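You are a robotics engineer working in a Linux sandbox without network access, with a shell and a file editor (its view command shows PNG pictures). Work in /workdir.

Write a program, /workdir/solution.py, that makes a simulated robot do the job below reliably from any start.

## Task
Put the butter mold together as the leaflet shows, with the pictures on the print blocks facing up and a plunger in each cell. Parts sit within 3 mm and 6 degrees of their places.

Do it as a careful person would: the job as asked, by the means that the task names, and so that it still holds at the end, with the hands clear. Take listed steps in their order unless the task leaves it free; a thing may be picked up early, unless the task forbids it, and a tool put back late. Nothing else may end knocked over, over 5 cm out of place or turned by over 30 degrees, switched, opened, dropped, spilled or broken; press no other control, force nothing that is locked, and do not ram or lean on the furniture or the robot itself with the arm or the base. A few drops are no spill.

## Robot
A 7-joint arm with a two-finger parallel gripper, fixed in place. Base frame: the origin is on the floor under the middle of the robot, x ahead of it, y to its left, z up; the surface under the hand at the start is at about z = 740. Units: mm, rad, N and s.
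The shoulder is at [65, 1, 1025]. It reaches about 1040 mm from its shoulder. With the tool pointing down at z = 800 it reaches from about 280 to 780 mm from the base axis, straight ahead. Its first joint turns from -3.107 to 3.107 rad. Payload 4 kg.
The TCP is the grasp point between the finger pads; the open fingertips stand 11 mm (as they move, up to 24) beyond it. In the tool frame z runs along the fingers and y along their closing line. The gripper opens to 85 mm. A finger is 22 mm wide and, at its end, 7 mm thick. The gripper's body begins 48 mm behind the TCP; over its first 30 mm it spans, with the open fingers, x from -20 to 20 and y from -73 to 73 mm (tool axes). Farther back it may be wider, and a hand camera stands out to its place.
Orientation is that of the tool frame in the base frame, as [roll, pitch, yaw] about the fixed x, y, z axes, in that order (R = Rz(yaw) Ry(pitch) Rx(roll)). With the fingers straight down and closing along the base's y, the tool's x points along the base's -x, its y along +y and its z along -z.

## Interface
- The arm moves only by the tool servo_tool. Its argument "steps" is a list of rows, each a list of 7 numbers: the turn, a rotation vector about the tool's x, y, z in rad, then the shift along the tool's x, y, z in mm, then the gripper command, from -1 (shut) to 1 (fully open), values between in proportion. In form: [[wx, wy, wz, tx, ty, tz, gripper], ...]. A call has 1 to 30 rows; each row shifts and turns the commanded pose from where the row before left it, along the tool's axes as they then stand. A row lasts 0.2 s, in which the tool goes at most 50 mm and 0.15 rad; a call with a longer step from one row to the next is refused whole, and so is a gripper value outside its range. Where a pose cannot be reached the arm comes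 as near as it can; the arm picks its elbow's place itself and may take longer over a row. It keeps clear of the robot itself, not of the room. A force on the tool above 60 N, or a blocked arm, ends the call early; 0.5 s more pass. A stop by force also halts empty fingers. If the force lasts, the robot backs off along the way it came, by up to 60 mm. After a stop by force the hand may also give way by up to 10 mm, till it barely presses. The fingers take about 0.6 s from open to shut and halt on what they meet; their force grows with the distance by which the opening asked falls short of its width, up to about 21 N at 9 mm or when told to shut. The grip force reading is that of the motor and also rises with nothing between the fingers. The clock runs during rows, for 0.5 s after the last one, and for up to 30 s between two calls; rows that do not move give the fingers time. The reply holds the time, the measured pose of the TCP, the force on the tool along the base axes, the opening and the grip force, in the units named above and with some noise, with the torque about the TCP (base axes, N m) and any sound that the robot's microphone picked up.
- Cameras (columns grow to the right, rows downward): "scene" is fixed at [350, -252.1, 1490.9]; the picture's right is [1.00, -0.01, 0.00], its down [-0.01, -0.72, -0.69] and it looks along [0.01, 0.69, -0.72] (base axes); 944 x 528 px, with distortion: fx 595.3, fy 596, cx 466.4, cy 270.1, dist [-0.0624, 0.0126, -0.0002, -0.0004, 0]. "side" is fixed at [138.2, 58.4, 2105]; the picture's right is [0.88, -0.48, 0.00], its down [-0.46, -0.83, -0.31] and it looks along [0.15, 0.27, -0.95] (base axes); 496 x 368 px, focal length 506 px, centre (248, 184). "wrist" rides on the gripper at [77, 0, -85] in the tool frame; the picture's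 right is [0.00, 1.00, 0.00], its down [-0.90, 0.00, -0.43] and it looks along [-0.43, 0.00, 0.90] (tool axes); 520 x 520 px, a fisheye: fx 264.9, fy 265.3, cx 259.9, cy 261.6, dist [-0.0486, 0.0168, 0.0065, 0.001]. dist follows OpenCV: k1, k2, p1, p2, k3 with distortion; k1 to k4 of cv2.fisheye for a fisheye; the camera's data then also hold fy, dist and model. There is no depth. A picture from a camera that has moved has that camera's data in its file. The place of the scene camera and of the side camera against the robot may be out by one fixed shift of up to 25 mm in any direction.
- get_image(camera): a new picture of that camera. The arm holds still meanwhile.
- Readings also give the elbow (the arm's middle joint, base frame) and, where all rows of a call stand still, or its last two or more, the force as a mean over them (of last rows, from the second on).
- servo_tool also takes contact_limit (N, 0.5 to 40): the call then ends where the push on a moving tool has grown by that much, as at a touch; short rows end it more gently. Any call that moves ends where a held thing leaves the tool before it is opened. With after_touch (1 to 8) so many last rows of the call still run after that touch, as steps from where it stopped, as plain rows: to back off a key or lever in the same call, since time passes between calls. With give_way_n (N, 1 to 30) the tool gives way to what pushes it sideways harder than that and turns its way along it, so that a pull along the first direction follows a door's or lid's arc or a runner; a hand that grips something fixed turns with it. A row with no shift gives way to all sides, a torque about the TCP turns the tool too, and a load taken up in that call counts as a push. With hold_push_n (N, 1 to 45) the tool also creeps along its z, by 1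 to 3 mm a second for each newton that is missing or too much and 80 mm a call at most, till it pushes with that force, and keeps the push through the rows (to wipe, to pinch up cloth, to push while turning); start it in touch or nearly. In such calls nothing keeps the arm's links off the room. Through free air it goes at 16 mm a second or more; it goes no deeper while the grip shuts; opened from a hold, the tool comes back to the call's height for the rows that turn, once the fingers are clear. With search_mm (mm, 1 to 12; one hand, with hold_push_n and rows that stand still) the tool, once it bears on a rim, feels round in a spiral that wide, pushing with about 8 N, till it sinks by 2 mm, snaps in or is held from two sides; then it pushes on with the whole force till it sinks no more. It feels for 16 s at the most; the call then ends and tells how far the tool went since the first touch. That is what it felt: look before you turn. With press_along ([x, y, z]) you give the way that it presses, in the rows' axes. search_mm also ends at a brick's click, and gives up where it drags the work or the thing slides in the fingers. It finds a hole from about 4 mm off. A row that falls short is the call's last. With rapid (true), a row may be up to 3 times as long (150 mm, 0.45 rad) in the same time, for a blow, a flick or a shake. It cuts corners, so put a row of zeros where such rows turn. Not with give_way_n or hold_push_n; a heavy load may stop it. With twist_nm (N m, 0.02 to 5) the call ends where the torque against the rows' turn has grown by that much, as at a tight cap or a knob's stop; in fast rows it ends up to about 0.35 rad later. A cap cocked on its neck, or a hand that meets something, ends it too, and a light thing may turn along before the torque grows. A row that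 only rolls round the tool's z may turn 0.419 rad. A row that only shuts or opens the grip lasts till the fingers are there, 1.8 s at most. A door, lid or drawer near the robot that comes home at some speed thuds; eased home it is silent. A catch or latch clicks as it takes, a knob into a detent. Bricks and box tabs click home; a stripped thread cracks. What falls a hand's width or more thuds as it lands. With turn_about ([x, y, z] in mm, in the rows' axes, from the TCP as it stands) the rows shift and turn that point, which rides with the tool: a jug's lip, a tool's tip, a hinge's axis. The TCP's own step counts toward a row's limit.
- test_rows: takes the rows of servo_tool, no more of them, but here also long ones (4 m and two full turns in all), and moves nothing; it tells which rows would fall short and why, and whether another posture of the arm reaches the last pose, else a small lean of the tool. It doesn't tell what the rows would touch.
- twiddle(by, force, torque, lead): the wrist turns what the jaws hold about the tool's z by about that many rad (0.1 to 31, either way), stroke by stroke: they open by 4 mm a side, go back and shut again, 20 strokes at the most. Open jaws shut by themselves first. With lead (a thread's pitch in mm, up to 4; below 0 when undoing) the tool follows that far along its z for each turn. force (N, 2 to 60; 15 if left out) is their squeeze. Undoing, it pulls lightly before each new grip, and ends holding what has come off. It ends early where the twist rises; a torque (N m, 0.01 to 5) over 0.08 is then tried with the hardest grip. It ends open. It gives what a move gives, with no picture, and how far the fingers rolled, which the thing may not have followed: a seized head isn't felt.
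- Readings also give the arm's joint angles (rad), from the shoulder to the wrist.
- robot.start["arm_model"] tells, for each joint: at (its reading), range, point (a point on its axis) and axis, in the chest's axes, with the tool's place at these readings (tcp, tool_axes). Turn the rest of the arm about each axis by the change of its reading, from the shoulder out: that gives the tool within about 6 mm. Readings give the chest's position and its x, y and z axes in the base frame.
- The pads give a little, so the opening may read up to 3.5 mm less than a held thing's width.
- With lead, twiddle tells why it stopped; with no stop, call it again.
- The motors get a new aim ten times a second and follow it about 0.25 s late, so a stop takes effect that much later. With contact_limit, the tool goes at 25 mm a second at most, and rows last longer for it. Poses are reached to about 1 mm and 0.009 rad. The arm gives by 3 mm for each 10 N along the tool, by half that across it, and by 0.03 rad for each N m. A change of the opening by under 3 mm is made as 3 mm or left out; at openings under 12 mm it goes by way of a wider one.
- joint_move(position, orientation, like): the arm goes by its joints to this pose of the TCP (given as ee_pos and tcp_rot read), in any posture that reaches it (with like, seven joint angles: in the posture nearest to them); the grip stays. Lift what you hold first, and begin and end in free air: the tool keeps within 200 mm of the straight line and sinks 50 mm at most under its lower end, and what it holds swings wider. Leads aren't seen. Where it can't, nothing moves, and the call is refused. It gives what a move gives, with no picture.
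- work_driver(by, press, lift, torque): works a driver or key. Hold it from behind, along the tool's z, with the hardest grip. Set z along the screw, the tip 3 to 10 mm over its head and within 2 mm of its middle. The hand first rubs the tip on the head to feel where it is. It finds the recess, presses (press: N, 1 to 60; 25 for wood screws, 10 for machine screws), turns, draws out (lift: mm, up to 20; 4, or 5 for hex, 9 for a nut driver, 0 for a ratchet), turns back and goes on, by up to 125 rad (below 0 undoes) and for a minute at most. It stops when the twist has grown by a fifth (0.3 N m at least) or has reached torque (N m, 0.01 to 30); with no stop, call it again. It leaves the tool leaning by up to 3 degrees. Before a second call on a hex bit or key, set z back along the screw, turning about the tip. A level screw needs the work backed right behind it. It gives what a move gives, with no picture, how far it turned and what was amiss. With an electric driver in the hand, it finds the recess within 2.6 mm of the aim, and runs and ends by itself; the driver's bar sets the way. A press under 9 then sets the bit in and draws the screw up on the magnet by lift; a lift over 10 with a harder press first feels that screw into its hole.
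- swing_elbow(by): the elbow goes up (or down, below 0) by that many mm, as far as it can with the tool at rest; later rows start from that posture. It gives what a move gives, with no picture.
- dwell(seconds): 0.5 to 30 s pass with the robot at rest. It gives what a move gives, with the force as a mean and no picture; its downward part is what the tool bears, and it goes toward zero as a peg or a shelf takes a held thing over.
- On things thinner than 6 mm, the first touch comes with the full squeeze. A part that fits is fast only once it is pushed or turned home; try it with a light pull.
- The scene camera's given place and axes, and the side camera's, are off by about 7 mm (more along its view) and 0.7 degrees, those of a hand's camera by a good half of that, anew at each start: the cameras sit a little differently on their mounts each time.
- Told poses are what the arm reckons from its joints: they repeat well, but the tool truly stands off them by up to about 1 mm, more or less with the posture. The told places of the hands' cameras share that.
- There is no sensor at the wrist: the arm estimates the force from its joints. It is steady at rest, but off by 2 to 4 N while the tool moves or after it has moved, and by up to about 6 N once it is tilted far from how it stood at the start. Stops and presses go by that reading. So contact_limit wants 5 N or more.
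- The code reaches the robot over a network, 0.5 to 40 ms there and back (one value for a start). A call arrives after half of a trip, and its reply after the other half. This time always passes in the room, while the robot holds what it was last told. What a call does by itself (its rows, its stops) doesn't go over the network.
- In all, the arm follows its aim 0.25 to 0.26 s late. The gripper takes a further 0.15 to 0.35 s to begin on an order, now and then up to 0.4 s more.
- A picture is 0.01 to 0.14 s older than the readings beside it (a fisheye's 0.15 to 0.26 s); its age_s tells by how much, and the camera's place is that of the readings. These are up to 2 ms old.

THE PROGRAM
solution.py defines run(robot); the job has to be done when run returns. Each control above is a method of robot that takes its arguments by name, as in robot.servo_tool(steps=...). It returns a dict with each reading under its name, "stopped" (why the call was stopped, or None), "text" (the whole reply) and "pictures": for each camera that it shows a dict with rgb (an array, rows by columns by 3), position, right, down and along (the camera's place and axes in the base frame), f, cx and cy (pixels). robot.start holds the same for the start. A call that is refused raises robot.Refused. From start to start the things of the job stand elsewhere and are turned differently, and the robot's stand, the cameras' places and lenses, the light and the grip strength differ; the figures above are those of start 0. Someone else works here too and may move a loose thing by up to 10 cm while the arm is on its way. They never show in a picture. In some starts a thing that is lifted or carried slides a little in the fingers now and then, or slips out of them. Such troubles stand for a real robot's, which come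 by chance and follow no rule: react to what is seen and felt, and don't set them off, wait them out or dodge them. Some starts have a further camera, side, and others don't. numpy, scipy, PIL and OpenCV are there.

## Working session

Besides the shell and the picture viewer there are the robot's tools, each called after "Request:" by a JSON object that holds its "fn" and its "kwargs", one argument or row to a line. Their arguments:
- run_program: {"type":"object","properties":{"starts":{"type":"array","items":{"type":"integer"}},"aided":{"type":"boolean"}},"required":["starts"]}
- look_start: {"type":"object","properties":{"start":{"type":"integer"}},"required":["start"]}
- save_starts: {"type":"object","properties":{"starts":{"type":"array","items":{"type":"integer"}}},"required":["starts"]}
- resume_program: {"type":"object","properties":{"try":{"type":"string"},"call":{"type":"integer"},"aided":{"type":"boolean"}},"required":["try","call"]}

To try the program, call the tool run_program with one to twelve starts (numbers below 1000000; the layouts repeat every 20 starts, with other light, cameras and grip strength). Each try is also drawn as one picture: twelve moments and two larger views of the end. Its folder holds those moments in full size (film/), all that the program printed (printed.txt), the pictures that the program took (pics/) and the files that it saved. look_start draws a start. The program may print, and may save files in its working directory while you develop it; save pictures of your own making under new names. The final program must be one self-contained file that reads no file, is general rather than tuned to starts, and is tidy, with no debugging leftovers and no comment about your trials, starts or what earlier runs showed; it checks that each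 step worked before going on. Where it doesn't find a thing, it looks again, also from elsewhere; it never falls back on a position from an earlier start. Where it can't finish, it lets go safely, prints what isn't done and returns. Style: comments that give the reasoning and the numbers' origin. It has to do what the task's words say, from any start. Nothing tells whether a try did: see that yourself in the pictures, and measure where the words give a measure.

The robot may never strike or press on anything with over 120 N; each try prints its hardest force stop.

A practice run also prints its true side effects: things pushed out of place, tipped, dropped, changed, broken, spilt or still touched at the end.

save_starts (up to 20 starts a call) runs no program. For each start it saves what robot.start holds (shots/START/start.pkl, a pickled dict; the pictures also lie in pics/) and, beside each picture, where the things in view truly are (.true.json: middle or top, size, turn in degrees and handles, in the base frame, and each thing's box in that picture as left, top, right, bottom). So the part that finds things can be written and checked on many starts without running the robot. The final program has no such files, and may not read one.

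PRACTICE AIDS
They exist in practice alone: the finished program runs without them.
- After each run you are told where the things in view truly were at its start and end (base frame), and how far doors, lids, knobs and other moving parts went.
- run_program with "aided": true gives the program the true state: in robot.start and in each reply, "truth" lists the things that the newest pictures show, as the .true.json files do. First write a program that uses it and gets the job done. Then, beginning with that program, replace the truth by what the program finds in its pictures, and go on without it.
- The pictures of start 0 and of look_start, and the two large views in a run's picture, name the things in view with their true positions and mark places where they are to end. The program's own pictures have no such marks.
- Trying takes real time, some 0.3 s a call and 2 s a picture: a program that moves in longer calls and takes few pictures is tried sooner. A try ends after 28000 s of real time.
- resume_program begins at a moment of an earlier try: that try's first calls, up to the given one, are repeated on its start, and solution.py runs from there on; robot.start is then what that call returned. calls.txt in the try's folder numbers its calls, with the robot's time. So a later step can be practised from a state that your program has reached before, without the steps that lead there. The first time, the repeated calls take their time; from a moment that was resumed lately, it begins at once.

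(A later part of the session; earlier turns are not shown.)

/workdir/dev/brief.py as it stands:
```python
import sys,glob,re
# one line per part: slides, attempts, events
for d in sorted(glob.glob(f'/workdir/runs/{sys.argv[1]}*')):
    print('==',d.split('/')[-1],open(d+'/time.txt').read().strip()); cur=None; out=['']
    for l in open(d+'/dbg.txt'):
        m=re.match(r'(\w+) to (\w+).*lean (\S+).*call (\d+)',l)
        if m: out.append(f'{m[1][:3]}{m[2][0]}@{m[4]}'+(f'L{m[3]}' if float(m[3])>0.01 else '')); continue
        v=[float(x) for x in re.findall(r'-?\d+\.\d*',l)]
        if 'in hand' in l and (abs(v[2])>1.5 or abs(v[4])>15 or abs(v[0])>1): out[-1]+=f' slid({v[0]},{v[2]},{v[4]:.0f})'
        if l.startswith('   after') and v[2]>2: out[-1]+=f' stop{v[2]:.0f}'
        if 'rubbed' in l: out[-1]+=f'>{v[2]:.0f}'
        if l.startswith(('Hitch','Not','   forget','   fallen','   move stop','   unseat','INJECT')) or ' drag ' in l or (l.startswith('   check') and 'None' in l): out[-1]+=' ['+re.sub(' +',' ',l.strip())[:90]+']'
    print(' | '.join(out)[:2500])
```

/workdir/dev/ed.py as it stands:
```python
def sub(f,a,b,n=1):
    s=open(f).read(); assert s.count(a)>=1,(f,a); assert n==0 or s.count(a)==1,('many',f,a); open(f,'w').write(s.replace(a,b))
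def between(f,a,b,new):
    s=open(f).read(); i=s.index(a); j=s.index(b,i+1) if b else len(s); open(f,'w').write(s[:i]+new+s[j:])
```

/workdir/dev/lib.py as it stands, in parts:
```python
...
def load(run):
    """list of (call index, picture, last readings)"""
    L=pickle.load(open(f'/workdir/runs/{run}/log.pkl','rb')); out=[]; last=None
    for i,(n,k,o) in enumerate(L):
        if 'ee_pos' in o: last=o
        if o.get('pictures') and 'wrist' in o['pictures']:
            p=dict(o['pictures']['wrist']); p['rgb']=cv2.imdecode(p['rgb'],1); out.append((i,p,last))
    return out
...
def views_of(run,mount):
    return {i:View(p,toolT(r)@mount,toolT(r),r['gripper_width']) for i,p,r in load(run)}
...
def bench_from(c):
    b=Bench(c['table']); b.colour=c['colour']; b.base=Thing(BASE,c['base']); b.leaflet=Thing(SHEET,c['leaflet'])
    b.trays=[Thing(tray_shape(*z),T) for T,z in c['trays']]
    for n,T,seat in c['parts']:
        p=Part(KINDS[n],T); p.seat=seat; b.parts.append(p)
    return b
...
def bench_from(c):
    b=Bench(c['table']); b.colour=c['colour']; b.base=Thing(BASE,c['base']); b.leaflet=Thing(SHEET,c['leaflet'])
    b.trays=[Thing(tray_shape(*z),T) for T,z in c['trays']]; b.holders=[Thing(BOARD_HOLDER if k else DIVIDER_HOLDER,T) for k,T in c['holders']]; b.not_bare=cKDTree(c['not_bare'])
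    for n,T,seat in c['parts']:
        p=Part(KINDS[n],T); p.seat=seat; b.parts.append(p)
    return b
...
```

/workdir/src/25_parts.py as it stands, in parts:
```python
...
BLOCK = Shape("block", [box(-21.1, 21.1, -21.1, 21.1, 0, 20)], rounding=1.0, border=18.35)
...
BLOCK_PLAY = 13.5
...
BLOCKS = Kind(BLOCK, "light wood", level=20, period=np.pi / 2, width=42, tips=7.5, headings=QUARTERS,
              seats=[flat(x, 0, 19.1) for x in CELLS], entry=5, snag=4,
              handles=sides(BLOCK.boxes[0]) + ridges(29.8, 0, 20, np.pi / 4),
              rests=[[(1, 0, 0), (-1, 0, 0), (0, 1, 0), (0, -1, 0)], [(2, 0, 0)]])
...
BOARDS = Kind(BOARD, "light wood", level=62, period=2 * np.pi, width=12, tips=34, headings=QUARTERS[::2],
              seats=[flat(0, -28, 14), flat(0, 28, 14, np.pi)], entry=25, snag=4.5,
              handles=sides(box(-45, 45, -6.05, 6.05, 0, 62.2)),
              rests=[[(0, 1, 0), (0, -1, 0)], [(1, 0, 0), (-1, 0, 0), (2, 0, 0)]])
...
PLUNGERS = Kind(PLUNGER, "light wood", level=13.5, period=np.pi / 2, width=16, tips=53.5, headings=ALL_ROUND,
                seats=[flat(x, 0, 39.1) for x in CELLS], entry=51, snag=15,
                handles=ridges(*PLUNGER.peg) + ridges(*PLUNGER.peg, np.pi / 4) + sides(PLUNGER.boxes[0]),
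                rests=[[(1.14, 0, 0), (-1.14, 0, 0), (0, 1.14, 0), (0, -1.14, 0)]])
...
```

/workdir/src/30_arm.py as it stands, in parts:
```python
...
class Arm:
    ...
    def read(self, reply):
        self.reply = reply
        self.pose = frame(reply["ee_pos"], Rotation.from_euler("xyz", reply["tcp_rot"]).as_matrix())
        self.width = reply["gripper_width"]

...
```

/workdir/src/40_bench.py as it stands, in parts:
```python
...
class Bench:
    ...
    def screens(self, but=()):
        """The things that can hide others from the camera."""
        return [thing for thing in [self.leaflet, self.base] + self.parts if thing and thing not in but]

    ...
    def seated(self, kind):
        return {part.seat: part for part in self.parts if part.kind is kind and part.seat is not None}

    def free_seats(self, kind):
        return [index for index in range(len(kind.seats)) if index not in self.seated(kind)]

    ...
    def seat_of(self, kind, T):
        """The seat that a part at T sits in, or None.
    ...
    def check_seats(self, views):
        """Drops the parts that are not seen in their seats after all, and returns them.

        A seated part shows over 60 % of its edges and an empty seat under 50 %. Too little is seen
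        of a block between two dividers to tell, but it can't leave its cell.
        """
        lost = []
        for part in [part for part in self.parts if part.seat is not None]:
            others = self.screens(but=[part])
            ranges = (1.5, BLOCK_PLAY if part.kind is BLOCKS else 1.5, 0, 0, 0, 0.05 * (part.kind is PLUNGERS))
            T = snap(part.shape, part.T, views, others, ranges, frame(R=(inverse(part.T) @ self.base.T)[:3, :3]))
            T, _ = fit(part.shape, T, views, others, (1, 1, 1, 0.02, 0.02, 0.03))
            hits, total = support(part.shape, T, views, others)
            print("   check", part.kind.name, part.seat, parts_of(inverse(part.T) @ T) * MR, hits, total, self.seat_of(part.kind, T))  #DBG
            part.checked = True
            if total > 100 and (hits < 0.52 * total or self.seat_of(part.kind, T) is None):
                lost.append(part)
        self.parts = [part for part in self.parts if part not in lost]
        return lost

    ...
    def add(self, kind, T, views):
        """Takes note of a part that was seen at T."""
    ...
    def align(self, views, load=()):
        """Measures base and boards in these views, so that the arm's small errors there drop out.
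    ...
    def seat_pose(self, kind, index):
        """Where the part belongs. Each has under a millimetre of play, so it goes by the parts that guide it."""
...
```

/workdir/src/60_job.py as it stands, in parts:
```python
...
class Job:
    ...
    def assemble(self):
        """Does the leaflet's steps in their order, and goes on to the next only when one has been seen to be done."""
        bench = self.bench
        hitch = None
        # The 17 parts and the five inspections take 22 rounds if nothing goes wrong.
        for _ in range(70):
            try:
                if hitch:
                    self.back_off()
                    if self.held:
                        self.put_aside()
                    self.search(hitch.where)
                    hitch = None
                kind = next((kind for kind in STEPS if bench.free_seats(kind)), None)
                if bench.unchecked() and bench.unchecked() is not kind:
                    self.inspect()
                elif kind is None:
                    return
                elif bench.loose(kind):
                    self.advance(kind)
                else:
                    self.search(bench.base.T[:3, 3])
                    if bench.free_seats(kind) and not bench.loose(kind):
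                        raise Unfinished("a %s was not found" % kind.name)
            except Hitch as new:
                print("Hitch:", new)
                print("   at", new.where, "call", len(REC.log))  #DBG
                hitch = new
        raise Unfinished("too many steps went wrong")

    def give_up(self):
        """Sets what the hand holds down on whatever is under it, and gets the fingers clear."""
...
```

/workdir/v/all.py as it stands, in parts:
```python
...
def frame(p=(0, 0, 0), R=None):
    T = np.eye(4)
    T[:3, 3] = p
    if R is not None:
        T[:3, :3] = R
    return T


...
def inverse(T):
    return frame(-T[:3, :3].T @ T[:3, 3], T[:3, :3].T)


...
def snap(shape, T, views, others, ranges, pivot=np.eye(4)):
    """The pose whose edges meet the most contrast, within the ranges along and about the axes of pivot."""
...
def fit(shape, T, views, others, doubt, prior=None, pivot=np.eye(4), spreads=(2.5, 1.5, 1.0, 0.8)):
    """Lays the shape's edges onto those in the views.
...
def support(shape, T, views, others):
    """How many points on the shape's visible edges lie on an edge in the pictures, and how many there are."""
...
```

```bash
cd /workdir; export OMP_NUM_THREADS=1 OPENBLAS_NUM_THREADS=1; cat > v/tb.py <<'E'
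exec(open('/workdir/dev/lib.py').read())
import io,contextlib
def score(b,T0,others,views):
    T = snap(BLOCK, T0, views, others, (1.5, BLOCK_PLAY, 0, 0, 0, 0), frame(R=(inverse(T0) @ b.base.T)[:3, :3]))
    T, _ = fit(BLOCK, T, views, others, (1, 1, 1, 0.02, 0.02, 0.03)); h,t=support(BLOCK,T,views,others)
    return '%d/%d=%.2f y%.1f %s'%(h,t,h/max(t,1),(inverse(b.base.T)@T)[1,3],b.seat_of(BLOCKS,T))
for run in sys.argv[1:]:
    St=pickle.load(open(f'/workdir/runs/{run}/states.pkl','rb')); V=None; n=0
    for c in St:
        if c['what']!='inspect' or n>4: continue
        n+=1
        V=V or views_of(run,c['mount']); idx=[i for i in sorted(V) if i>c['call']][:4]; views=[V[i] for i in idx]
        b=bench_from(c)
        with contextlib.redirect_stdout(io.StringIO()): b.align(views)
        print(run,c['call'],sum(p.seat is not None for p in b.parts),[score(b,p.T,b.screens(but=[p]),views) for p in b.seated(BLOCKS).values()])
    b.parts=[]; views=[V[i] for i in sorted(V)[3:10][::2]]
    print('   empty',[score(b,b.seat_pose(BLOCKS,i),b.screens(),views) for i in range(4)])
E
timeout 550 python3 v/tb.py 038_start0 038_start15 037_start100 037_start103 037_start105
```

```text
038_start0 139 4 ['223/258=0.86 y-0.1 0', '249/287=0.87 y0.1 1', '261/279=0.94 y0.7 3', '264/280=0.94 y0.6 2']
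038_start0 173 4 ['78/86=0.91 y10.7 0', '94/126=0.75 y10.5 1', '101/129=0.78 y10.2 3', '88/124=0.71 y10.5 2']
038_start0 361 5 ['195/212=0.92 y9.5 0', '213/247=0.86 y9.9 1', '220/264=0.83 y9.9 3', '228/258=0.88 y9.3 2']
038_start0 491 5 ['185/217=0.85 y9.4 0', '220/258=0.85 y9.4 1', '213/262=0.81 y9.9 3', '234/257=0.91 y9.2 2']
038_start0 620 5 ['192/214=0.90 y10.3 0', '219/256=0.86 y10.3 1', '227/267=0.85 y10.5 3', '225/259=0.87 y10.3 2']
   empty ['97/288=0.34 y0.2 0', '83/276=0.30 y-1.9 1', '80/265=0.30 y-0.6 2', '54/239=0.23 y-0.4 3']
038_start15 172 4 ['251/275=0.91 y0.0 3', '259/273=0.95 y0.1 2', '247/270=0.91 y0.8 1', '242/272=0.89 y-0.7 0']
038_start15 206 4 ['71/118=0.60 y13.4 3', '49/96=0.51 y13.2 2', '71/124=0.57 y13.7 1', '49/113=0.43 y13.7 0']
   empty ['100/175=0.57 y-2.7 0', '124/212=0.58 y-5.4 1', '76/241=0.32 y-5.2 2', '110/229=0.48 y8.8 3']
037_start100 140 4 ['248/263=0.94 y-0.1 0', '266/285=0.93 y-0.8 1', '269/284=0.95 y0.5 3', '267/279=0.96 y0.6 2']
037_start100 194 6 ['129/134=0.96 y0.4 0', '137/143=0.96 y0.0 1', '135/150=0.90 y0.3 3', '141/147=0.96 y-2.8 2']
037_start100 299 11 ['12/22=0.55 y0.6 0', '34/38=0.89 y0.1 1', '16/44=0.36 y9.4 3', '9/49=0.18 y9.4 2']
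037_start100 355 13 ['0/0=0.00 y0.0 0', '9/9=1.00 y0.0 1', '28/32=0.88 y-0.0 3', '11/11=1.00 y0.0 2']
037_start100 437 17 ['0/0=0.00 y0.0 0', '0/0=0.00 y0.0 1', '0/0=0.00 y0.0 3', '0/0=0.00 y0.0 2']
   empty ['112/294=0.38 y0.6 0', '129/275=0.47 y0.0 1', '127/267=0.48 y0.1 2', '66/231=0.29 y0.1 3']
037_start103 108 4 ['242/267=0.91 y-0.8 3', '258/282=0.91 y-0.1 2', '239/272=0.88 y0.3 0', '249/284=0.88 y0.2 1']
037_start103 165 6 ['139/166=0.84 y0.2 3', '147/169=0.87 y0.0 2', '123/157=0.78 y0.7 0', '114/117=0.97 y0.6 1']
037_start103 263 11 ['70/70=1.00 y-0.8 3', '67/74=0.91 y-0.2 2', '11/32=0.34 y11.0 0', '41/59=0.69 y0.2 1']
037_start103 337 13 ['55/65=0.85 y0.7 3', '34/69=0.49 y1.3 2', '21/59=0.36 y10.9 0', '11/52=0.21 y10.9 1']
037_start103 436 17 ['0/0=0.00 y0.0 3', '0/0=0.00 y0.0 2', '0/0=0.00 y-0.0 0', '0/0=0.00 y-0.0 1']
   empty ['110/297=0.37 y1.8 0', '116/330=0.35 y2.0 1', '134/321=0.42 y1.9 2', '80/332=0.24 y1.8 3']
037_start105 144 4 ['248/294=0.84 y0.1 0', '260/278=0.94 y-0.1 1', '275/292=0.94 y-0.6 3', '225/265=0.85 y-0.2 2']
037_start105 208 6 ['145/168=0.86 y0.7 0', '140/160=0.88 y-0.7 1', '133/164=0.81 y-1.2 3', '100/114=0.88 y-0.6 2']
037_start105 303 11 ['38/42=0.90 y-4.0 0', '26/28=0.93 y-0.7 1', '35/38=0.92 y-1.0 3', '47/76=0.62 y-1.0 2']
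037_start105 359 13 ['25/76=0.33 y-3.9 0', '49/59=0.83 y-3.9 1', '75/78=0.96 y-0.6 3', '53/76=0.70 y-0.6 2']
037_start105 440 17 ['0/0=0.00 y-0.0 0', '0/0=0.00 y-0.0 1', '0/0=0.00 y0.0 3', '0/0=0.00 y-0.0 2']
   empty ['62/213=0.29 y-0.4 0', '82/272=0.30 y-0.4 1', '123/266=0.46 y-0.5 2', '65/294=0.22 y-0.3 3']
```

```bash
cd /workdir; python3 - <<'E'
import glob,re,collections,numpy as np
D=collections.defaultdict(list)
for f in glob.glob('runs/03[2-7]*/dbg.txt'):
    seen=set()
    for l in open(f):
        m=re.match(r'   check (\w+) (\d) \[.*\] (\d+) (\d+)',l)
        if m:
            first=(m[1],m[2]) not in seen; seen.add((m[1],m[2])); D[m[1],first].append((int(m[4]),int(m[3])/max(int(m[4]),1)))
for k,a in sorted(D.items()):
    a=np.array(a); big=a[a[:,0]>100]
    print(k,len(a),np.quantile(a[:,0],[0,.05,.5,1]).round(),np.quantile(big[:,1],[0,.02,.1,.5]).round(2) if len(big) else '')
E
```

```text
('block', False) 368 [  0.   0.  48. 225.] [0.67 0.73 0.83 0.93]
('block', True) 92 [ 36. 253. 275. 297.] [0.83 0.84 0.87 0.94]
('board', False) 139 [ 467.  485.  526. 1181.] [0.83 0.89 0.93 0.97]
('board', True) 46 [ 641.  953. 1078. 1221.] [0.83 0.87 0.9  0.92]
('clamp', False) 47 [341. 413. 531. 606.] [0.83 0.87 0.92 0.96]
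('clamp', True) 42 [335. 414. 534. 606.] [0.89 0.91 0.92 0.96]
('divider', False) 231 [203. 220. 269. 307.] [0.6  0.72 0.77 0.84]
('divider', True) 105 [211. 228. 271. 307.] [0.61 0.74 0.78 0.86]
('plunger', False) 2 [201. 204. 228. 254.] [0.9 0.9 0.9 0.9]
('plunger', True) 84 [172. 187. 238. 291.] [0.75 0.77 0.79 0.9 ]
```

```bash
cd /workdir; cat > v/e.py <<'E'
exec(open('/workdir/dev/ed.py').read())
A,B,P,J,K='src/30_arm.py','src/40_bench.py','src/50_plan.py','src/60_job.py','src/25_parts.py'
sub(B,'''            ranges = (1.5, BLOCK_PLAY if part.kind is BLOCKS else 1.5, 0, 0, 0, 0.05 * (part.kind is PLUNGERS))
''','''            across = BLOCK_PLAY if part.kind is BLOCKS and self.free_seats(BOARDS) else 1.5
            ranges = (1.5, across, 0, 0, 0, 0.05 * (part.kind is PLUNGERS))
''')
sub(B,'if total > 100 and','if total > 150 and')
sub(B,'''A seated part shows over 60 % of its edges and an empty seat under 50 %. Too little is seen''','''A seated part shows over 60 % of its edges and an empty seat mostly under 50 %. Too little is seen''')
E
python3 v/e.py; sh dev/build.sh; echo "INJECT.update(board=1,p=0.6,rows=(5,24),until='clamp')" >> solution.py; python3 -m py_compile solution.py
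```

```text
(no output)
```

Request:
{"fn": "run_program", "kwargs": {
  "starts": [0,3,6,12,15]
}}

```text
start 0: the program ran to its end; ended at 789 s after 397 calls; force stops 0; side effects: none; picture: runs/039_start0/film.png
truly, at the start (base frame, mm): marble mold base middle [281.0, 454.0, 752.0], turned 1.0 degrees; print block middle [360.0, 209.0, 754.0], turned -42.0 degrees; print block middle [408.0, 261.0, 754.0], turned -42.0 degrees; print block middle [455.0, 312.0, 754.0], turned -42.0 degrees; print block middle [674.0, 396.0, 750.0], turned 118.0 degrees; grooved side board middle [-9.0, 739.0, 775.0], turned 45.0 degrees; grooved side board middle [33.0, 697.0, 775.0], turned 45.0 degrees; mold divider middle [13.0, 562.0, 777.0], turned 45.0 degrees; mold divider middle [52.0, 601.0, 777.0], turned 45.0 degrees; mold divider middle [90.0, 640.0, 777.0], turned 45.0 degrees; mold divider middle [129.0, 680.0, 777.0], turned 45.0 degrees; mold divider middle [168.0, 719.0, 777.0], turned 45.0 degrees; mold clamp middle [655.0, 303.0, 767.0], turned -134.0 degrees; mold clamp middle [568.0, 228.0, 771.0], turned 164.0 degrees; butter plunger middle [418.0, 156.0, 780.0], turned -42.0 degrees; butter plunger middle [471.0, 235.0, 780.0], turned -155.0 degrees
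truly, at the end (base frame, mm): marble mold base middle [281.0, 454.0, 752.0], turned 1.0 degrees; print block middle [363.0, 456.0, 769.0], turned 1.0 degrees; print block middle [255.0, 454.0, 769.0], turned 1.0 degrees; print block middle [201.0, 452.0, 769.0], turned 1.0 degrees; print block middle [308.0, 455.0, 769.0], turned 91.0 degrees; grooved side board middle [283.0, 426.0, 785.0], turned 1.0 degrees; grooved side board middle [281.0, 482.0, 785.0], turned -179.0 degrees; mold divider middle [390.0, 456.0, 797.0], turned 1.0 degrees; mold divider middle [336.0, 455.0, 797.0], turned 1.0 degrees; mold divider middle [282.0, 454.0, 797.0], turned 1.0 degrees; mold divider middle [228.0, 452.0, 797.0], turned 1.0 degrees; mold divider middle [174.0, 452.0, 797.0], turned 2.0 degrees; mold clamp middle [655.0, 303.0, 767.0], turned -134.0 degrees; mold clamp middle [568.0, 228.0, 771.0], turned 164.0 degrees; butter plunger middle [418.0, 156.0, 780.0], turned -42.0 degrees; butter plunger middle [471.0, 235.0, 780.0], turned -155.0 degrees
Hitch: a block is not where it was
INJECT at row 14
Hitch: a board slipped out

start 3: the program ran to its end; ended at 718 s after 383 calls; force stops 0; side effects: none; picture: runs/039_start3/film.png
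truly, at the start (base frame, mm): marble mold base middle [490.0, 313.0, 752.0], turned 23.0 degrees; print block middle [550.0, 105.0, 754.0], turned -45.0 degrees; print block middle [600.0, 154.0, 754.0], turned -45.0 degrees; print block middle [649.0, 204.0, 754.0], turned -45.0 degrees; print block middle [699.0, 253.0, 754.0], turned -45.0 degrees; grooved side board middle [180.0, 584.0, 775.0], turned 51.0 degrees; grooved side board middle [226.0, 546.0, 775.0], turned 51.0 degrees; mold divider middle [219.0, 410.0, 777.0], turned 51.0 degrees; mold divider middle [253.0, 453.0, 777.0], turned 51.0 degrees; mold divider middle [288.0, 496.0, 777.0], turned 51.0 degrees; mold divider middle [323.0, 538.0, 777.0], turned 51.0 degrees; mold divider middle [358.0, 581.0, 777.0], turned 51.0 degrees; mold clamp middle [684.0, 27.0, 771.0], turned -45.0 degrees; mold clamp middle [807.0, 150.0, 771.0], turned 175.0 degrees; butter plunger middle [601.0, 37.0, 780.0], turned -77.0 degrees; butter plunger middle [655.0, 99.0, 780.0], turned -45.0 degrees
truly, at the end (base frame, mm): marble mold base middle [490.0, 313.0, 752.0], turned 23.0 degrees; print block middle [465.0, 303.0, 769.0], turned 23.0 degrees; print block middle [415.0, 282.0, 769.0], turned -67.0 degrees; print block middle [515.0, 324.0, 769.0], turned -67.0 degrees; print block middle [565.0, 344.0, 769.0], turned -68.0 degrees; grooved side board middle [480.0, 339.0, 785.0], turned -157.0 degrees; grooved side board middle [501.0, 287.0, 785.0], turned 23.0 degrees; mold divider middle [590.0, 355.0, 797.0], turned 22.0 degrees; mold divider middle [390.0, 273.0, 797.0], turned 22.0 degrees; mold divider middle [440.0, 293.0, 797.0], turned 23.0 degrees; mold divider middle [490.0, 314.0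, 797.0], turned 23.0 degrees; mold divider middle [540.0, 335.0, 797.0], turned 23.0 degrees; mold clamp middle [684.0, 27.0, 771.0], turned -45.0 degrees; mold clamp middle [807.0, 150.0, 771.0], turned 175.0 degrees; butter plunger middle [601.0, 37.0, 780.0], turned -77.0 degrees; butter plunger middle [655.0, 99.0, 780.0], turned -45.0 degrees
Hitch: a block slipped out
INJECT at row 15
Hitch: a board slipped out

start 6: the program ran to its end; ended at 943 s after 451 calls; force stops 0; side effects: none; picture: runs/039_start6/film.png
truly, at the start (base frame, mm): marble mold base middle [471.0, 332.0, 752.0], turned 63.0 degrees; print block middle [582.0, 65.0, 754.0], turned -48.0 degrees; print block middle [633.0, 112.0, 754.0], turned -48.0 degrees; print block middle [685.0, 159.0, 754.0], turned -48.0 degrees; print block middle [748.0, 202.0, 754.0], turned 67.0 degrees; grooved side board middle [200.0, 564.0, 775.0], turned 58.0 degrees; grooved side board middle [251.0, 531.0, 775.0], turned 58.0 degrees; mold divider middle [259.0, 396.0, 777.0], turned 58.0 degrees; mold divider middle [289.0, 442.0, 777.0], turned 58.0 degrees; mold divider middle [318.0, 488.0, 777.0], turned 58.0 degrees; mold divider middle [348.0, 535.0, 777.0], turned 58.0 degrees; mold divider middle [377.0, 581.0, 777.0], turned 58.0 degrees; mold clamp middle [885.0, 114.0, 767.0], turned 31.0 degrees; mold clamp middle [833.0, 82.0, 771.0], turned 79.0 degrees; butter plunger middle [634.0, 7.0, 780.0], turned -48.0 degrees; butter plunger middle [712.0, 20.0, 780.0], turned 140.0 degrees
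truly, at the end (base frame, mm): marble mold base middle [471.0, 332.0, 752.0], turned 63.0 degrees; print block middle [459.0, 309.0, 769.0], turned -27.0 degrees; print block middle [435.0, 261.0, 769.0], turned -27.0 degrees; print block middle [483.0, 357.0, 769.0], turned -27.0 degrees; print block middle [507.0, 405.0, 769.0], turned 153.0 degrees; grooved side board middle [446.0, 345.0, 785.0], turned -117.0 degrees; grooved side board middle [497.0, 320.0, 785.0], turned 63.0 degrees; mold divider middle [422.0, 237.0, 797.0], turned 64.0 degrees; mold divider middle [448.0, 285.0, 797.0], turned 64.0 degrees; mold divider middle [472.0, 333.0, 797.0], turned 64.0 degrees; mold divider middle [496.0, 381.0, 797.0], turned 64.0 degrees; mold divider middle [520.0, 430.0, 797.0], turned 64.0 degrees; mold clamp middle [885.0, 114.0, 767.0], turned 31.0 degrees; mold clamp middle [833.0, 82.0, 771.0], turned 79.0 degrees; butter plunger middle [634.0, 7.0, 780.0], turned -48.0 degrees; butter plunger middle [712.0, 20.0, 780.0], turned 140.0 degrees
INJECT at row 8
Hitch: a board slipped out

start 12: the program ran to its end; ended at 912 s after 417 calls; force stops 0; side effects: none; picture: runs/039_start12/film.png
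truly, at the start (base frame, mm): marble mold base middle [482.0, -177.0, 752.0], turned -176.0 degrees; print block middle [353.0, -325.0, 754.0], turned -88.0 degrees; print block middle [423.0, -322.0, 754.0], turned -88.0 degrees; print block middle [493.0, -320.0, 754.0], turned -88.0 degrees; print block middle [563.0, -318.0, 754.0], turned -88.0 degrees; grooved side board middle [440.0, 313.0, 775.0], turned 10.0 degrees; grooved side board middle [451.0, 254.0, 775.0], turned 10.0 degrees; mold divider middle [358.0, 156.0, 777.0], turned 10.0 degrees; mold divider middle [412.0, 166.0, 777.0], turned 10.0 degrees; mold divider middle [466.0, 176.0, 777.0], turned 10.0 degrees; mold divider middle [520.0, 186.0, 777.0], turned 10.0 degrees; mold divider middle [574.0, 196.0, 777.0], turned 10.0 degrees; mold clamp middle [369.0, -473.0, 771.0], turned 58.0 degrees; mold clamp middle [503.0, -481.0, 771.0], turned 128.0 degrees; butter plunger middle [355.0, -403.0, 780.0], turned -88.0 degrees; butter plunger middle [425.0, -400.0, 780.0], turned -88.0 degrees
truly, at the end (base frame, mm): marble mold base middle [482.0, -177.0, 752.0], turned -176.0 degrees; print block middle [564.0, -172.0, 769.0], turned -86.0 degrees; print block middle [510.0, -175.0, 769.0], turned -86.0 degrees; print block middle [455.0, -179.0, 769.0], turned -86.0 degrees; print block middle [401.0, -183.0, 769.0], turned -86.0 degrees; grooved side board middle [481.0, -149.0, 785.0], turned -176.0 degrees; grooved side board middle [484.0, -205.0, 785.0], turned 4.0 degrees; mold divider middle [375.0, -184.0, 797.0], turned 3.0 degrees; mold divider middle [536.0, -173.0, 797.0], turned 3.0 degrees; mold divider middle [482.0, -177.0, 797.0], turned 3.0 degrees; mold divider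 middle [428.0, -180.0, 797.0], turned 3.0 degrees; mold divider middle [590.0, -170.0, 797.0], turned 3.0 degrees; mold clamp middle [369.0, -473.0, 771.0], turned 58.0 degrees; mold clamp middle [503.0, -481.0, 771.0], turned 128.0 degrees; butter plunger middle [355.0, -403.0, 780.0], turned -88.0 degrees; butter plunger middle [425.0, -400.0, 780.0], turned -88.0 degrees
INJECT at row 9
Hitch: a board slipped out
Hitch: a divider could not be gripped

start 15: the program ran to its end; ended at 842 s after 391 calls; force stops 0; side effects: none; picture: runs/039_start15/film.png
truly, at the start (base frame, mm): marble mold base middle [478.0, 79.0, 752.0], turned -132.0 degrees; print block middle [357.0, -158.0, 754.0], turned -88.0 degrees; print block middle [427.0, -156.0, 754.0], turned -88.0 degrees; print block middle [497.0, -153.0, 754.0], turned -88.0 degrees; print block middle [760.0, -216.0, 750.0], turned -68.0 degrees; grooved side board middle [442.0, 486.0, 775.0], turned 3.0 degrees; grooved side board middle [445.0, 426.0, 775.0], turned 3.0 degrees; mold divider middle [339.0, 341.0, 777.0], turned 3.0 degrees; mold divider middle [394.0, 343.0, 777.0], turned 3.0 degrees; mold divider middle [449.0, 346.0, 777.0], turned 3.0 degrees; mold divider middle [504.0, 349.0, 777.0], turned 3.0 degrees; mold divider middle [559.0, 351.0, 777.0], turned 3.0 degrees; mold clamp middle [415.0, -327.0, 769.0], turned 0.0 degrees; mold clamp middle [605.0, -306.0, 769.0], turned -144.0 degrees; butter plunger middle [360.0, -236.0, 780.0], turned -88.0 degrees; butter plunger middle [430.0, -234.0, 780.0], turned -88.0 degrees
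truly, at the end (base frame, mm): marble mold base middle [478.0, 79.0, 752.0], turned -132.0 degrees; print block middle [460.0, 59.0, 769.0], turned -42.0 degrees; print block middle [532.0, 140.0, 769.0], turned -42.0 degrees; print block middle [496.0, 99.0, 769.0], turned -42.0 degrees; print block middle [425.0, 19.0, 769.0], turned 138.0 degrees; grooved side board middle [499.0, 60.0, 785.0], turned 48.0 degrees; grooved side board middle [457.0, 98.0, 785.0], turned -132.0 degrees; mold divider middle [406.0, -2.0, 797.0], turned -132.0 degrees; mold divider middle [442.0, 39.0, 797.0], turned 48.0 degrees; mold divider middle [478.0, 78.0, 797.0], turned 48.0 degrees; mold divider middle [513.0, 120.0, 797.0], turned 48.0 degrees; mold divider middle [550.0, 159.0, 797.0], turned 48.0 degrees; mold clamp middle [415.0, -327.0, 769.0], turned 0.0 degrees; mold clamp middle [605.0, -306.0, 769.0], turned -144.0 degrees; butter plunger middle [360.0, -236.0, 780.0], turned -88.0 degrees; butter plunger middle [430.0, -234.0, 780.0], turned -88.0 degrees
INJECT at row 15
Hitch: a board slipped out
```

```bash
cd /workdir; python3 dev/brief.py 039 | cut -c1-1500; grep -l "slipped out" runs/0[1-3]*/dbg.txt | while read f; do python3 - $f <<'E'
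import sys
L=open(sys.argv[1]).read().split('\n')
for i,l in enumerate(L):
    if 'slipped out' in l and 'INJECT' not in L[i-1] and 'INJECT' not in L[i-2]: print(sys.argv[1].split('/')[1],l.split()[2],end='; ')
E
done
```

```text
== 039_start0 600 s real, 168 s cpu
 | blo0@40L0.03 | blo1@57L0.03 | blo3@75 | blo2@93L0.15 [Hitch: a block is not where it was] [forget block [674. 395.1 739.7] 0 557] [fallen block [744.6 333.4 739.7] [ 0. -0. 1.] 0.89 True None] | blo2@112L0.3 | boa0@139 [INJECT at row 14] [Hitch: a board slipped out] [fallen board [285.8 409.8 784.4] [ 0. -1. 0.] 0.87 False None] | boaN@175L1.05 | boaN@209L0.79 | boa1@245 | boa0@269L0.3 slid(0.1,-2.8,-0) | div4@302 | div3@319 | div2@336 | div1@353 | div0@370L0.15 slid(-0.0,-7.4,0) | cla1@397
== 039_start12 703 s real, 238 s cpu
 | blo0@40 | blo1@58 | blo2@76 | blo3@93 stop4>0 | boa0@121 [INJECT at row 9] [Hitch: a board slipped out] [forget divider [411.7 165.5 743.5] 269 697] [fallen board [463.6 84.9 756.3] [-0. -1. 0.] 0.94 False None] | boaN@156 [forget divider [357.7 155.7 743.5] 237 853] [fallen divider [410.8 173.2 743.5] [0. 0. 1.] 0.83 True None] | boaN@188L0.53 | boa0@222L0.97 | boa1@248 | div4@284 stop51>28 | div3@306 | div2@324 slid(-4.0,1.1,16) | divN@343 [Hitch: a divider could not be gripped] [forget divider [519.9 185.7 743.5] 264 663] [forget divider [519. 183.9 740.6] 320 994] [fallen divider [354.2 171.9 743.5] [-0. 0. 1.] 0.81 True None] [fallen divider [520.7 186.4 744.3] [0.1 0. 1. ] 0.8 False None] | div1@372L0.15 | div0@390 | cla1@417
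== 039_start15 628 s real, 207 s cpu
 | blo3@46 | blo2@63 | blo1@81 | blo0@98L0.15 | boa0@126 [INJECT at row 15] [Hitch: a board slipped out] [fallen board [521.9 44.7 771.9] [-0. 0.9 -0.4] 0.93 False None] | boa0@160 | boaN@184L0.66 | boaN@218L0.52 | boa1@254L0.97 | div4@290 | div3@309 | div2@327 slid(-0.0,-5.6,0) | div0@345 | div1@364 | cla0@391L0.03
== 039_start3 485 s real, 100 s cpu
 | blo3@40 | blo2@58 stop2 | blo0@76 [Hitch: a block slipped out] [fallen block [414.5 275.8 760.4] [-0. -0.1 1. ] 0.84 False None] | blo1@103L0.02 | blo0@121 | boa0@148 [INJECT at row 15] [Hitch: a board slipped out] [fallen board [503.1 280.7 764.7] [-0. -0.7 0.7] 0.93 False None] | boaN@183L0.79 | boa0@215 | boa1@238 stop24 | div2@281 slid(-0.0,-3.3,0) | div3@299 slid(0.0,-3.4,-1) | div1@318 | div0@335 slid(0.0,-5.8,-0) | div4@354 | cla0@383
== 039_start6 713 s real, 216 s cpu
 | blo0@40 | blo1@57 | blo2@75L0.02 | blo3@92L0.15 | boa0@118 | boa1@142 [INJECT at row 8] [Hitch: a board slipped out] [fallen board [212.1 554.4 762.2] [ 0. -1. -0.1] 0.94 False None] | boaN@176L0.09 | boaN@210L0.26 [forget board [579.4 160.6 885.1] 184 1130] [fallen board [523.2 178.2 757.5] [0.1 1. 0.2] 0.96 False None] | boaN@246L0.64 | boaN@280L1.12 | boa1@315 | div4@350 | div3@368 | div2@387 slid(-0.0,-2.6,0) | div1@404 | div0@422 | cla1@451L0.46
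024_start44 block; 024_start54 block; 024_start54 plunger; 033_start75 board; 037_start100 block; 038_start0 block; 038_start0 board; 039_start3 block; 
```

```bash
cd /workdir; cat > v/e.py <<'E'
exec(open('/workdir/dev/ed.py').read())
A,B,P,J,K='src/30_arm.py','src/40_bench.py','src/50_plan.py','src/60_job.py','src/25_parts.py'
sub(J,'''        hitch = None
        # The 17 parts and the five inspections take 22 rounds if nothing goes wrong.
        for _ in range(70):
''','''        hitch, most_seated, idle = None, 0, 0
        # Clearing five dividers away and turning a fallen board over takes a dozen rounds that seat nothing.
        while idle < 16:
''')
sub(J,'''                hitch = new
''','''                hitch = new
            seated = sum(part.seat is not None for part in bench.parts)
            most_seated, idle = max(seated, most_seated), 0 if seated > most_seated else idle + 1
''')
E
python3 v/e.py; cp -r src bak/src8; sh dev/build.sh; echo "INJECT.update(block=1,board=1,divider=1,clamp=1,plunger=1,p=0.3,rows=(4,24))" >> solution.py; python3 -m py_compile solution.py
```

```text
(no output)
```

Request:
{"fn": "run_program", "kwargs": {
  "starts": [2,7,8,11,14,17]
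}}

```text
start 2: the program ran to its end; ended at 1367 s after 696 calls; force stops 0; side effects: none; picture: runs/040_start2/film.png
truly, at the start (base frame, mm): marble mold base middle [458.0, 417.0, 752.0], turned -48.0 degrees; print block middle [509.0, 137.0, 754.0], turned -47.0 degrees; print block middle [560.0, 185.0, 754.0], turned -47.0 degrees; print block middle [611.0, 233.0, 754.0], turned -47.0 degrees; print block middle [775.0, 309.0, 750.0], turned -100.0 degrees; grooved side board middle [136.0, 664.0, 775.0], turned 43.0 degrees; grooved side board middle [177.0, 620.0, 775.0], turned 43.0 degrees; mold divider middle [152.0, 487.0, 777.0], turned 43.0 degrees; mold divider middle [192.0, 524.0, 777.0], turned 43.0 degrees; mold divider middle [232.0, 562.0, 777.0], turned 43.0 degrees; mold divider middle [272.0, 600.0, 777.0], turned 43.0 degrees; mold divider middle [312.0, 638.0, 777.0], turned 43.0 degrees; mold clamp middle [679.0, 48.0, 769.0], turned 73.0 degrees; mold clamp middle [736.0, 144.0, 771.0], turned -47.0 degrees; butter plunger middle [547.0, 89.0, 780.0], turned 141.0 degrees; butter plunger middle [613.0, 128.0, 780.0], turned -47.0 degrees
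truly, at the end (base frame, mm): marble mold base middle [458.0, 417.0, 752.0], turned -48.0 degrees; print block middle [441.0, 437.0, 769.0], turned -48.0 degrees; print block middle [477.0, 397.0, 769.0], turned -48.0 degrees; print block middle [513.0, 357.0, 769.0], turned -48.0 degrees; print block middle [405.0, 477.0, 769.0], turned -138.0 degrees; grooved side board middle [480.0, 436.0, 785.0], turned 132.0 degrees; grooved side board middle [438.0, 398.0, 785.0], turned -48.0 degrees; mold divider middle [459.0, 417.0, 797.0], turned -49.0 degrees; mold divider middle [531.0, 337.0, 797.0], turned -48.0 degrees; mold divider middle [423.0, 458.0, 797.0], turned -48.0 degrees; mold divider middle [495.0, 377.0, 797.0], turned -48.0 degrees; mold divider middle [387.0, 498.0, 797.0], turned -48.0 degrees; mold clamp middle [372.0, 515.0, 815.0], turned 132.0 degrees; mold clamp middle [546.0, 319.0, 815.0], turned -48.0 degrees; butter plunger middle [387.0, 496.0, 840.0], turned -107.0 degrees; butter plunger middle [477.0, 398.0, 815.0], turned -48.0 degrees
INJECT at row 8
Hitch: a block slipped out
INJECT at row 19
Hitch: a divider slipped out
INJECT at row 17
Hitch: a plunger slipped out
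Not done: a plunger was not found. Not in place: 1 of the plungers.

start 7: the program ran to its end; ended at 7147 s after 3170 calls; force stops 0; side effects: none; picture: runs/040_start7/film.png
truly, at the start (base frame, mm): marble mold base middle [434.0, 386.0, 752.0], turned -143.0 degrees; print block middle [479.0, 175.0, 754.0], turned -45.0 degrees; print block middle [529.0, 225.0, 754.0], turned -45.0 degrees; print block middle [578.0, 274.0, 754.0], turned -45.0 degrees; print block middle [757.0, 418.0, 750.0], turned 156.0 degrees; grooved side board middle [110.0, 672.0, 775.0], turned 42.0 degrees; grooved side board middle [151.0, 627.0, 775.0], turned 42.0 degrees; mold divider middle [123.0, 494.0, 777.0], turned 42.0 degrees; mold divider middle [164.0, 531.0, 777.0], turned 42.0 degrees; mold divider middle [204.0, 568.0, 777.0], turned 42.0 degrees; mold divider middle [245.0, 605.0, 777.0], turned 42.0 degrees; mold divider middle [286.0, 642.0, 777.0], turned 42.0 degrees; mold clamp middle [643.0, 111.0, 771.0], turned 0.0 degrees; mold clamp middle [763.0, 204.0, 769.0], turned 57.0 degrees; butter plunger middle [535.0, 120.0, 780.0], turned -45.0 degrees; butter plunger middle [584.0, 170.0, 780.0], turned -45.0 degrees
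truly, at the end (base frame, mm): marble mold base middle [434.0, 386.0, 752.0], turned -143.0 degrees; print block middle [413.0, 370.0, 769.0], turned -53.0 degrees; print block middle [456.0, 403.0, 769.0], turned -53.0 degrees; print block middle [499.0, 435.0, 769.0], turned -53.0 degrees; print block middle [369.0, 338.0, 769.0], turned -143.0 degrees; grooved side board middle [417.0, 409.0, 785.0], turned -143.0 degrees; grooved side board middle [451.0, 364.0, 785.0], turned 37.0 degrees; mold divider middle [477.0, 419.0, 797.0], turned 37.0 degrees; mold divider middle [435.0, 387.0, 797.0], turned 37.0 degrees; mold divider middle [520.0, 451.0, 797.0], turned 37.0 degrees; mold divider middle [391.0, 354.0, 797.0], turned 37.0 degrees; mold divider middle [347.0, 321.0, 797.0], turned 37.0 degrees; mold clamp middle [330.0, 308.0, 815.0], turned 37.0 degrees; mold clamp middle [539.0, 465.0, 815.0], turned -143.0 degrees; butter plunger middle [370.0, 338.0, 815.0], turned -53.0 degrees; butter plunger middle [413.0, 371.0, 815.0], turned -53.0 degrees
a clamp slipped out
INJECT at row 11
Hitch: a plunger slipped out
Hitch: the arm was held up
Hitch: the arm was held up
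Hitch: the arm was held up
Hitch: the arm was held up
Hitch: a plunger is not where it was
Hitch: the arm was held up
Hitch: the arm was held up
Hitch: the arm was held up
Hitch: the arm was held up
Hitch: the arm was held up
Hitch: the arm was held up
Hitch: the arm was held up

start 8: the program ran to its end; ended at 4280 s after 2004 calls; force stops 0; side effects: none; picture: runs/040_start8/film.png
truly, at the start (base frame, mm): marble mold base middle [272.0, 481.0, 752.0], turned 45.0 degrees; print block middle [412.0, 175.0, 754.0], turned -46.0 degrees; print block middle [462.0, 224.0, 754.0], turned -46.0 degrees; print block middle [512.0, 273.0, 754.0], turned -46.0 degrees; print block middle [668.0, 399.0, 750.0], turned -135.0 degrees; grooved side board middle [30.0, 715.0, 775.0], turned 41.0 degrees; grooved side board middle [70.0, 670.0, 775.0], turned 41.0 degrees; mold divider middle [40.0, 537.0, 777.0], turned 41.0 degrees; mold divider middle [81.0, 573.0, 777.0], turned 41.0 degrees; mold divider middle [123.0, 609.0, 777.0], turned 41.0 degrees; mold divider middle [164.0, 646.0, 777.0], turned 41.0 degrees; mold divider middle [205.0, 682.0, 777.0], turned 41.0 degrees; mold clamp middle [542.0, 79.0, 771.0], turned 89.0 degrees; mold clamp middle [643.0, 150.0, 771.0], turned 132.0 degrees; butter plunger middle [466.0, 119.0, 780.0], turned -46.0 degrees; butter plunger middle [516.0, 168.0, 780.0], turned -46.0 degrees
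truly, at the end (base frame, mm): marble mold base middle [272.0, 481.0, 752.0], turned 45.0 degrees; print block middle [253.0, 462.0, 769.0], turned -45.0 degrees; print block middle [291.0, 500.0, 769.0], turned -45.0 degrees; print block middle [329.0, 539.0, 769.0], turned -45.0 degrees; print block middle [215.0, 424.0, 769.0], turned -135.0 degrees; grooved side board middle [252.0, 501.0, 785.0], turned -135.0 degrees; grooved side board middle [292.0, 461.0, 785.0], turned 45.0 degrees; mold divider middle [310.0, 520.0, 797.0], turned 45.0 degrees; mold divider middle [272.0, 481.0, 797.0], turned 45.0 degrees; mold divider middle [234.0, 443.0, 797.0], turned 45.0 degrees; mold divider middle [457.0, 325.0, 773.0], turned 137.0 degrees; mold divider middle [190.0, 398.0, 821.0], turned 50.0 degrees; mold clamp middle [542.0, 79.0, 771.0], turned 89.0 degrees; mold clamp middle [643.0, 150.0, 771.0], turned 132.0 degrees; butter plunger middle [466.0, 119.0, 780.0], turned -46.0 degrees; butter plunger middle [516.0, 168.0, 780.0], turned -46.0 degrees
itch: the arm was held up
Hitch: the arm was held up
Hitch: the arm was held up
Hitch: the arm was held up
Hitch: the arm was held up
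Hitch: the arm was held up
Hitch: the arm was held up
Hitch: the arm was held up
Hitch: the arm was held up
Hitch: the arm was held up
Hitch: the arm was held up
Not done: no divider can be taken. Not in place: 2 of the dividers, 2 of the clamps, 4 of the plungers.

start 11: the program ran to its end; ended at 6229 s after 2951 calls; force stops 0; side effects: none; picture: runs/040_start11/film.png
truly, at the start (base frame, mm): marble mold base middle [477.0, 308.0, 752.0], turned -16.0 degrees; print block middle [535.0, 37.0, 754.0], turned -45.0 degrees; print block middle [584.0, 86.0, 754.0], turned -45.0 degrees; print block middle [634.0, 136.0, 754.0], turned -45.0 degrees; print block middle [837.0, 209.0, 750.0], turned 126.0 degrees; grooved side board middle [165.0, 570.0, 775.0], turned 41.0 degrees; grooved side board middle [204.0, 524.0, 775.0], turned 41.0 degrees; mold divider middle [172.0, 392.0, 777.0], turned 41.0 degrees; mold divider middle [214.0, 428.0, 777.0], turned 41.0 degrees; mold divider middle [256.0, 464.0, 777.0], turned 41.0 degrees; mold divider middle [298.0, 499.0, 777.0], turned 41.0 degrees; mold divider middle [339.0, 535.0, 777.0], turned 41.0 degrees; mold clamp middle [669.0, -41.0, 771.0], turned -45.0 degrees; mold clamp middle [738.0, -12.0, 771.0], turned -46.0 degrees; butter plunger middle [578.0, -7.0, 780.0], turned -22.0 degrees; butter plunger middle [639.0, 31.0, 780.0], turned -45.0 degrees
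truly, at the end (base frame, mm): marble mold base middle [477.0, 308.0, 752.0], turned -16.0 degrees; print block middle [503.0, 301.0, 769.0], turned -16.0 degrees; print block middle [451.0, 315.0, 769.0], turned -16.0 degrees; print block middle [399.0, 330.0, 769.0], turned -16.0 degrees; print block middle [555.0, 286.0, 769.0], turned 74.0 degrees; grooved side board middle [469.0, 281.0, 785.0], turned -16.0 degrees; grooved side board middle [484.0, 335.0, 785.0], turned 164.0 degrees; mold divider middle [528.0, 293.0, 797.0], turned -16.0 degrees; mold divider middle [581.0, 278.0, 797.0], turned -16.0 degrees; mold divider middle [372.0, 337.0, 797.0], turned -16.0 degrees; mold divider middle [476.0, 308.0, 797.0], turned -16.0 degrees; mold divider middle [424.0, 322.0, 797.0], turned -16.0 degrees; mold clamp middle [603.0, 273.0, 815.0], turned -16.0 degrees; mold clamp middle [351.0, 344.0, 815.0], turned -16.0 degrees; butter plunger middle [579.0, -6.0, 780.0], turned -24.0 degrees; butter plunger middle [550.0, 271.0, 822.0], turned -14.0 degrees
rd slipped out
INJECT at row 9
Hitch: a divider slipped out
INJECT at row 11
Hitch: a plunger slipped out
Hitch: a plunger does not go in
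Hitch: a plunger does not go in
Hitch: a plunger does not go in
Hitch: a plunger does not go in
Hitch: a plunger does not go in
Hitch: a plunger does not go in
Hitch: a plunger does not go in
Not done: too many steps went wrong. Not in place: 3 of the plungers.

start 14: the program ran to its end; ended at 2298 s after 1038 calls; force stops 0; side effects: none; picture: runs/040_start14/film.png
truly, at the start (base frame, mm): marble mold base middle [322.0, 442.0, 752.0], turned -141.0 degrees; print block middle [508.0, 138.0, 754.0], turned -42.0 degrees; print block middle [555.0, 190.0, 754.0], turned -42.0 degrees; print block middle [602.0, 241.0, 754.0], turned -42.0 degrees; print block middle [728.0, 323.0, 750.0], turned -96.0 degrees; grooved side board middle [134.0, 669.0, 775.0], turned 45.0 degrees; grooved side board middle [177.0, 626.0, 775.0], turned 45.0 degrees; mold divider middle [156.0, 492.0, 777.0], turned 45.0 degrees; mold divider middle [194.0, 531.0, 777.0], turned 45.0 degrees; mold divider middle [233.0, 570.0, 777.0], turned 45.0 degrees; mold divider middle [272.0, 609.0, 777.0], turned 45.0 degrees; mold divider middle [311.0, 648.0, 777.0], turned 45.0 degrees; mold clamp middle [645.0, 66.0, 771.0], turned -42.0 degrees; mold clamp middle [785.0, 217.0, 769.0], turned 105.0 degrees; butter plunger middle [565.0, 85.0, 780.0], turned -42.0 degrees; butter plunger middle [612.0, 137.0, 780.0], turned -42.0 degrees
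truly, at the end (base frame, mm): marble mold base middle [322.0, 442.0, 752.0], turned -141.0 degrees; print block middle [259.0, 391.0, 769.0], turned 40.0 degrees; print block middle [301.0, 426.0, 769.0], turned 39.0 degrees; print block middle [385.0, 494.0, 769.0], turned -51.0 degrees; print block middle [343.0, 460.0, 769.0], turned -51.0 degrees; grooved side board middle [339.0, 420.0, 785.0], turned 39.0 degrees; grooved side board middle [304.0, 465.0, 785.0], turned -141.0 degrees; mold divider middle [238.0, 374.0, 797.0], turned 38.0 degrees; mold divider middle [322.0, 443.0, 797.0], turned 38.0 degrees; mold divider middle [280.0, 409.0, 797.0], turned 38.0 degrees; mold divider middle [363.0, 477.0, 797.0], turned 38.0 degrees; mold divider middle [405.0, 512.0, 797.0], turned 38.0 degrees; mold clamp middle [233.0, 351.0, 824.0], turned 38.0 degrees; mold clamp middle [423.0, 525.0, 815.0], turned 38.0 degrees; butter plunger middle [565.0, 85.0, 780.0], turned -42.0 degrees; butter plunger middle [612.0, 137.0, 780.0], turned -42.0 degrees
INJECT at row 10
Hitch: a board slipped out
INJECT at row 7
Hitch: a divider slipped out
INJECT at row 19
Hitch: a clamp slipped out
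Hitch: the arm was held up
Not done: a clamp was not found. Not in place: 1 of the clamps, 4 of the plungers.

start 17: the program ran to its end; ended at 1056 s after 516 calls; force stops 0; side effects: none; picture: runs/040_start17/film.png
truly, at the start (base frame, mm): marble mold base middle [427.0, 473.0, 752.0], turned 148.0 degrees; print block middle [462.0, 166.0, 754.0], turned -45.0 degrees; print block middle [511.0, 216.0, 754.0], turned -45.0 degrees; print block middle [560.0, 266.0, 754.0], turned -45.0 degrees; print block middle [712.0, 354.0, 750.0], turned -33.0 degrees; grooved side board middle [90.0, 688.0, 775.0], turned 44.0 degrees; grooved side board middle [132.0, 645.0, 775.0], turned 44.0 degrees; mold divider middle [109.0, 511.0, 777.0], turned 44.0 degrees; mold divider middle [148.0, 550.0, 777.0], turned 44.0 degrees; mold divider middle [188.0, 588.0, 777.0], turned 44.0 degrees; mold divider middle [227.0, 626.0, 777.0], turned 44.0 degrees; mold divider middle [267.0, 664.0, 777.0], turned 44.0 degrees; mold clamp middle [597.0, 89.0, 771.0], turned -45.0 degrees; mold clamp middle [694.0, 156.0, 769.0], turned -153.0 degrees; butter plunger middle [546.0, 102.0, 780.0], turned -141.0 degrees; butter plunger middle [566.0, 161.0, 780.0], turned -45.0 degrees
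truly, at the end (base frame, mm): marble mold base middle [411.0, 439.0, 752.0], turned 146.0 degrees; print block middle [343.0, 484.0, 769.0], turned -34.0 degrees; print block middle [433.0, 424.0, 769.0], turned -34.0 degrees; print block middle [478.0, 394.0, 769.0], turned -34.0 degrees; print block middle [388.0, 454.0, 769.0], turned 56.0 degrees; grooved side board middle [426.0, 463.0, 785.0], turned 146.0 degrees; grooved side board middle [395.0, 416.0, 785.0], turned -34.0 degrees; mold divider middle [455.0, 410.0, 797.0], turned -34.0 degrees; mold divider middle [501.0, 380.0, 797.0], turned -34.0 degrees; mold divider middle [410.0, 439.0, 797.0], turned -33.0 degrees; mold divider middle [174.0, 81.0, 72.0], turned -16.0 degrees; mold divider middle [365.0, 469.0, 797.0], turned -33.0 degrees; mold clamp middle [597.0, 89.0, 771.0], turned -45.0 degrees; mold clamp middle [694.0, 156.0, 769.0], turned -153.0 degrees; butter plunger middle [546.0, 102.0, 780.0], turned -141.0 degrees; butter plunger middle [566.0, 161.0, 780.0], turned -45.0 degrees
INJECT at row 5
Hitch: a block slipped out
INJECT at row 15
Hitch: a divider slipped out
Not done: a divider was not found. Not in place: 1 of the dividers, 2 of the clamps, 4 of the plungers.
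```

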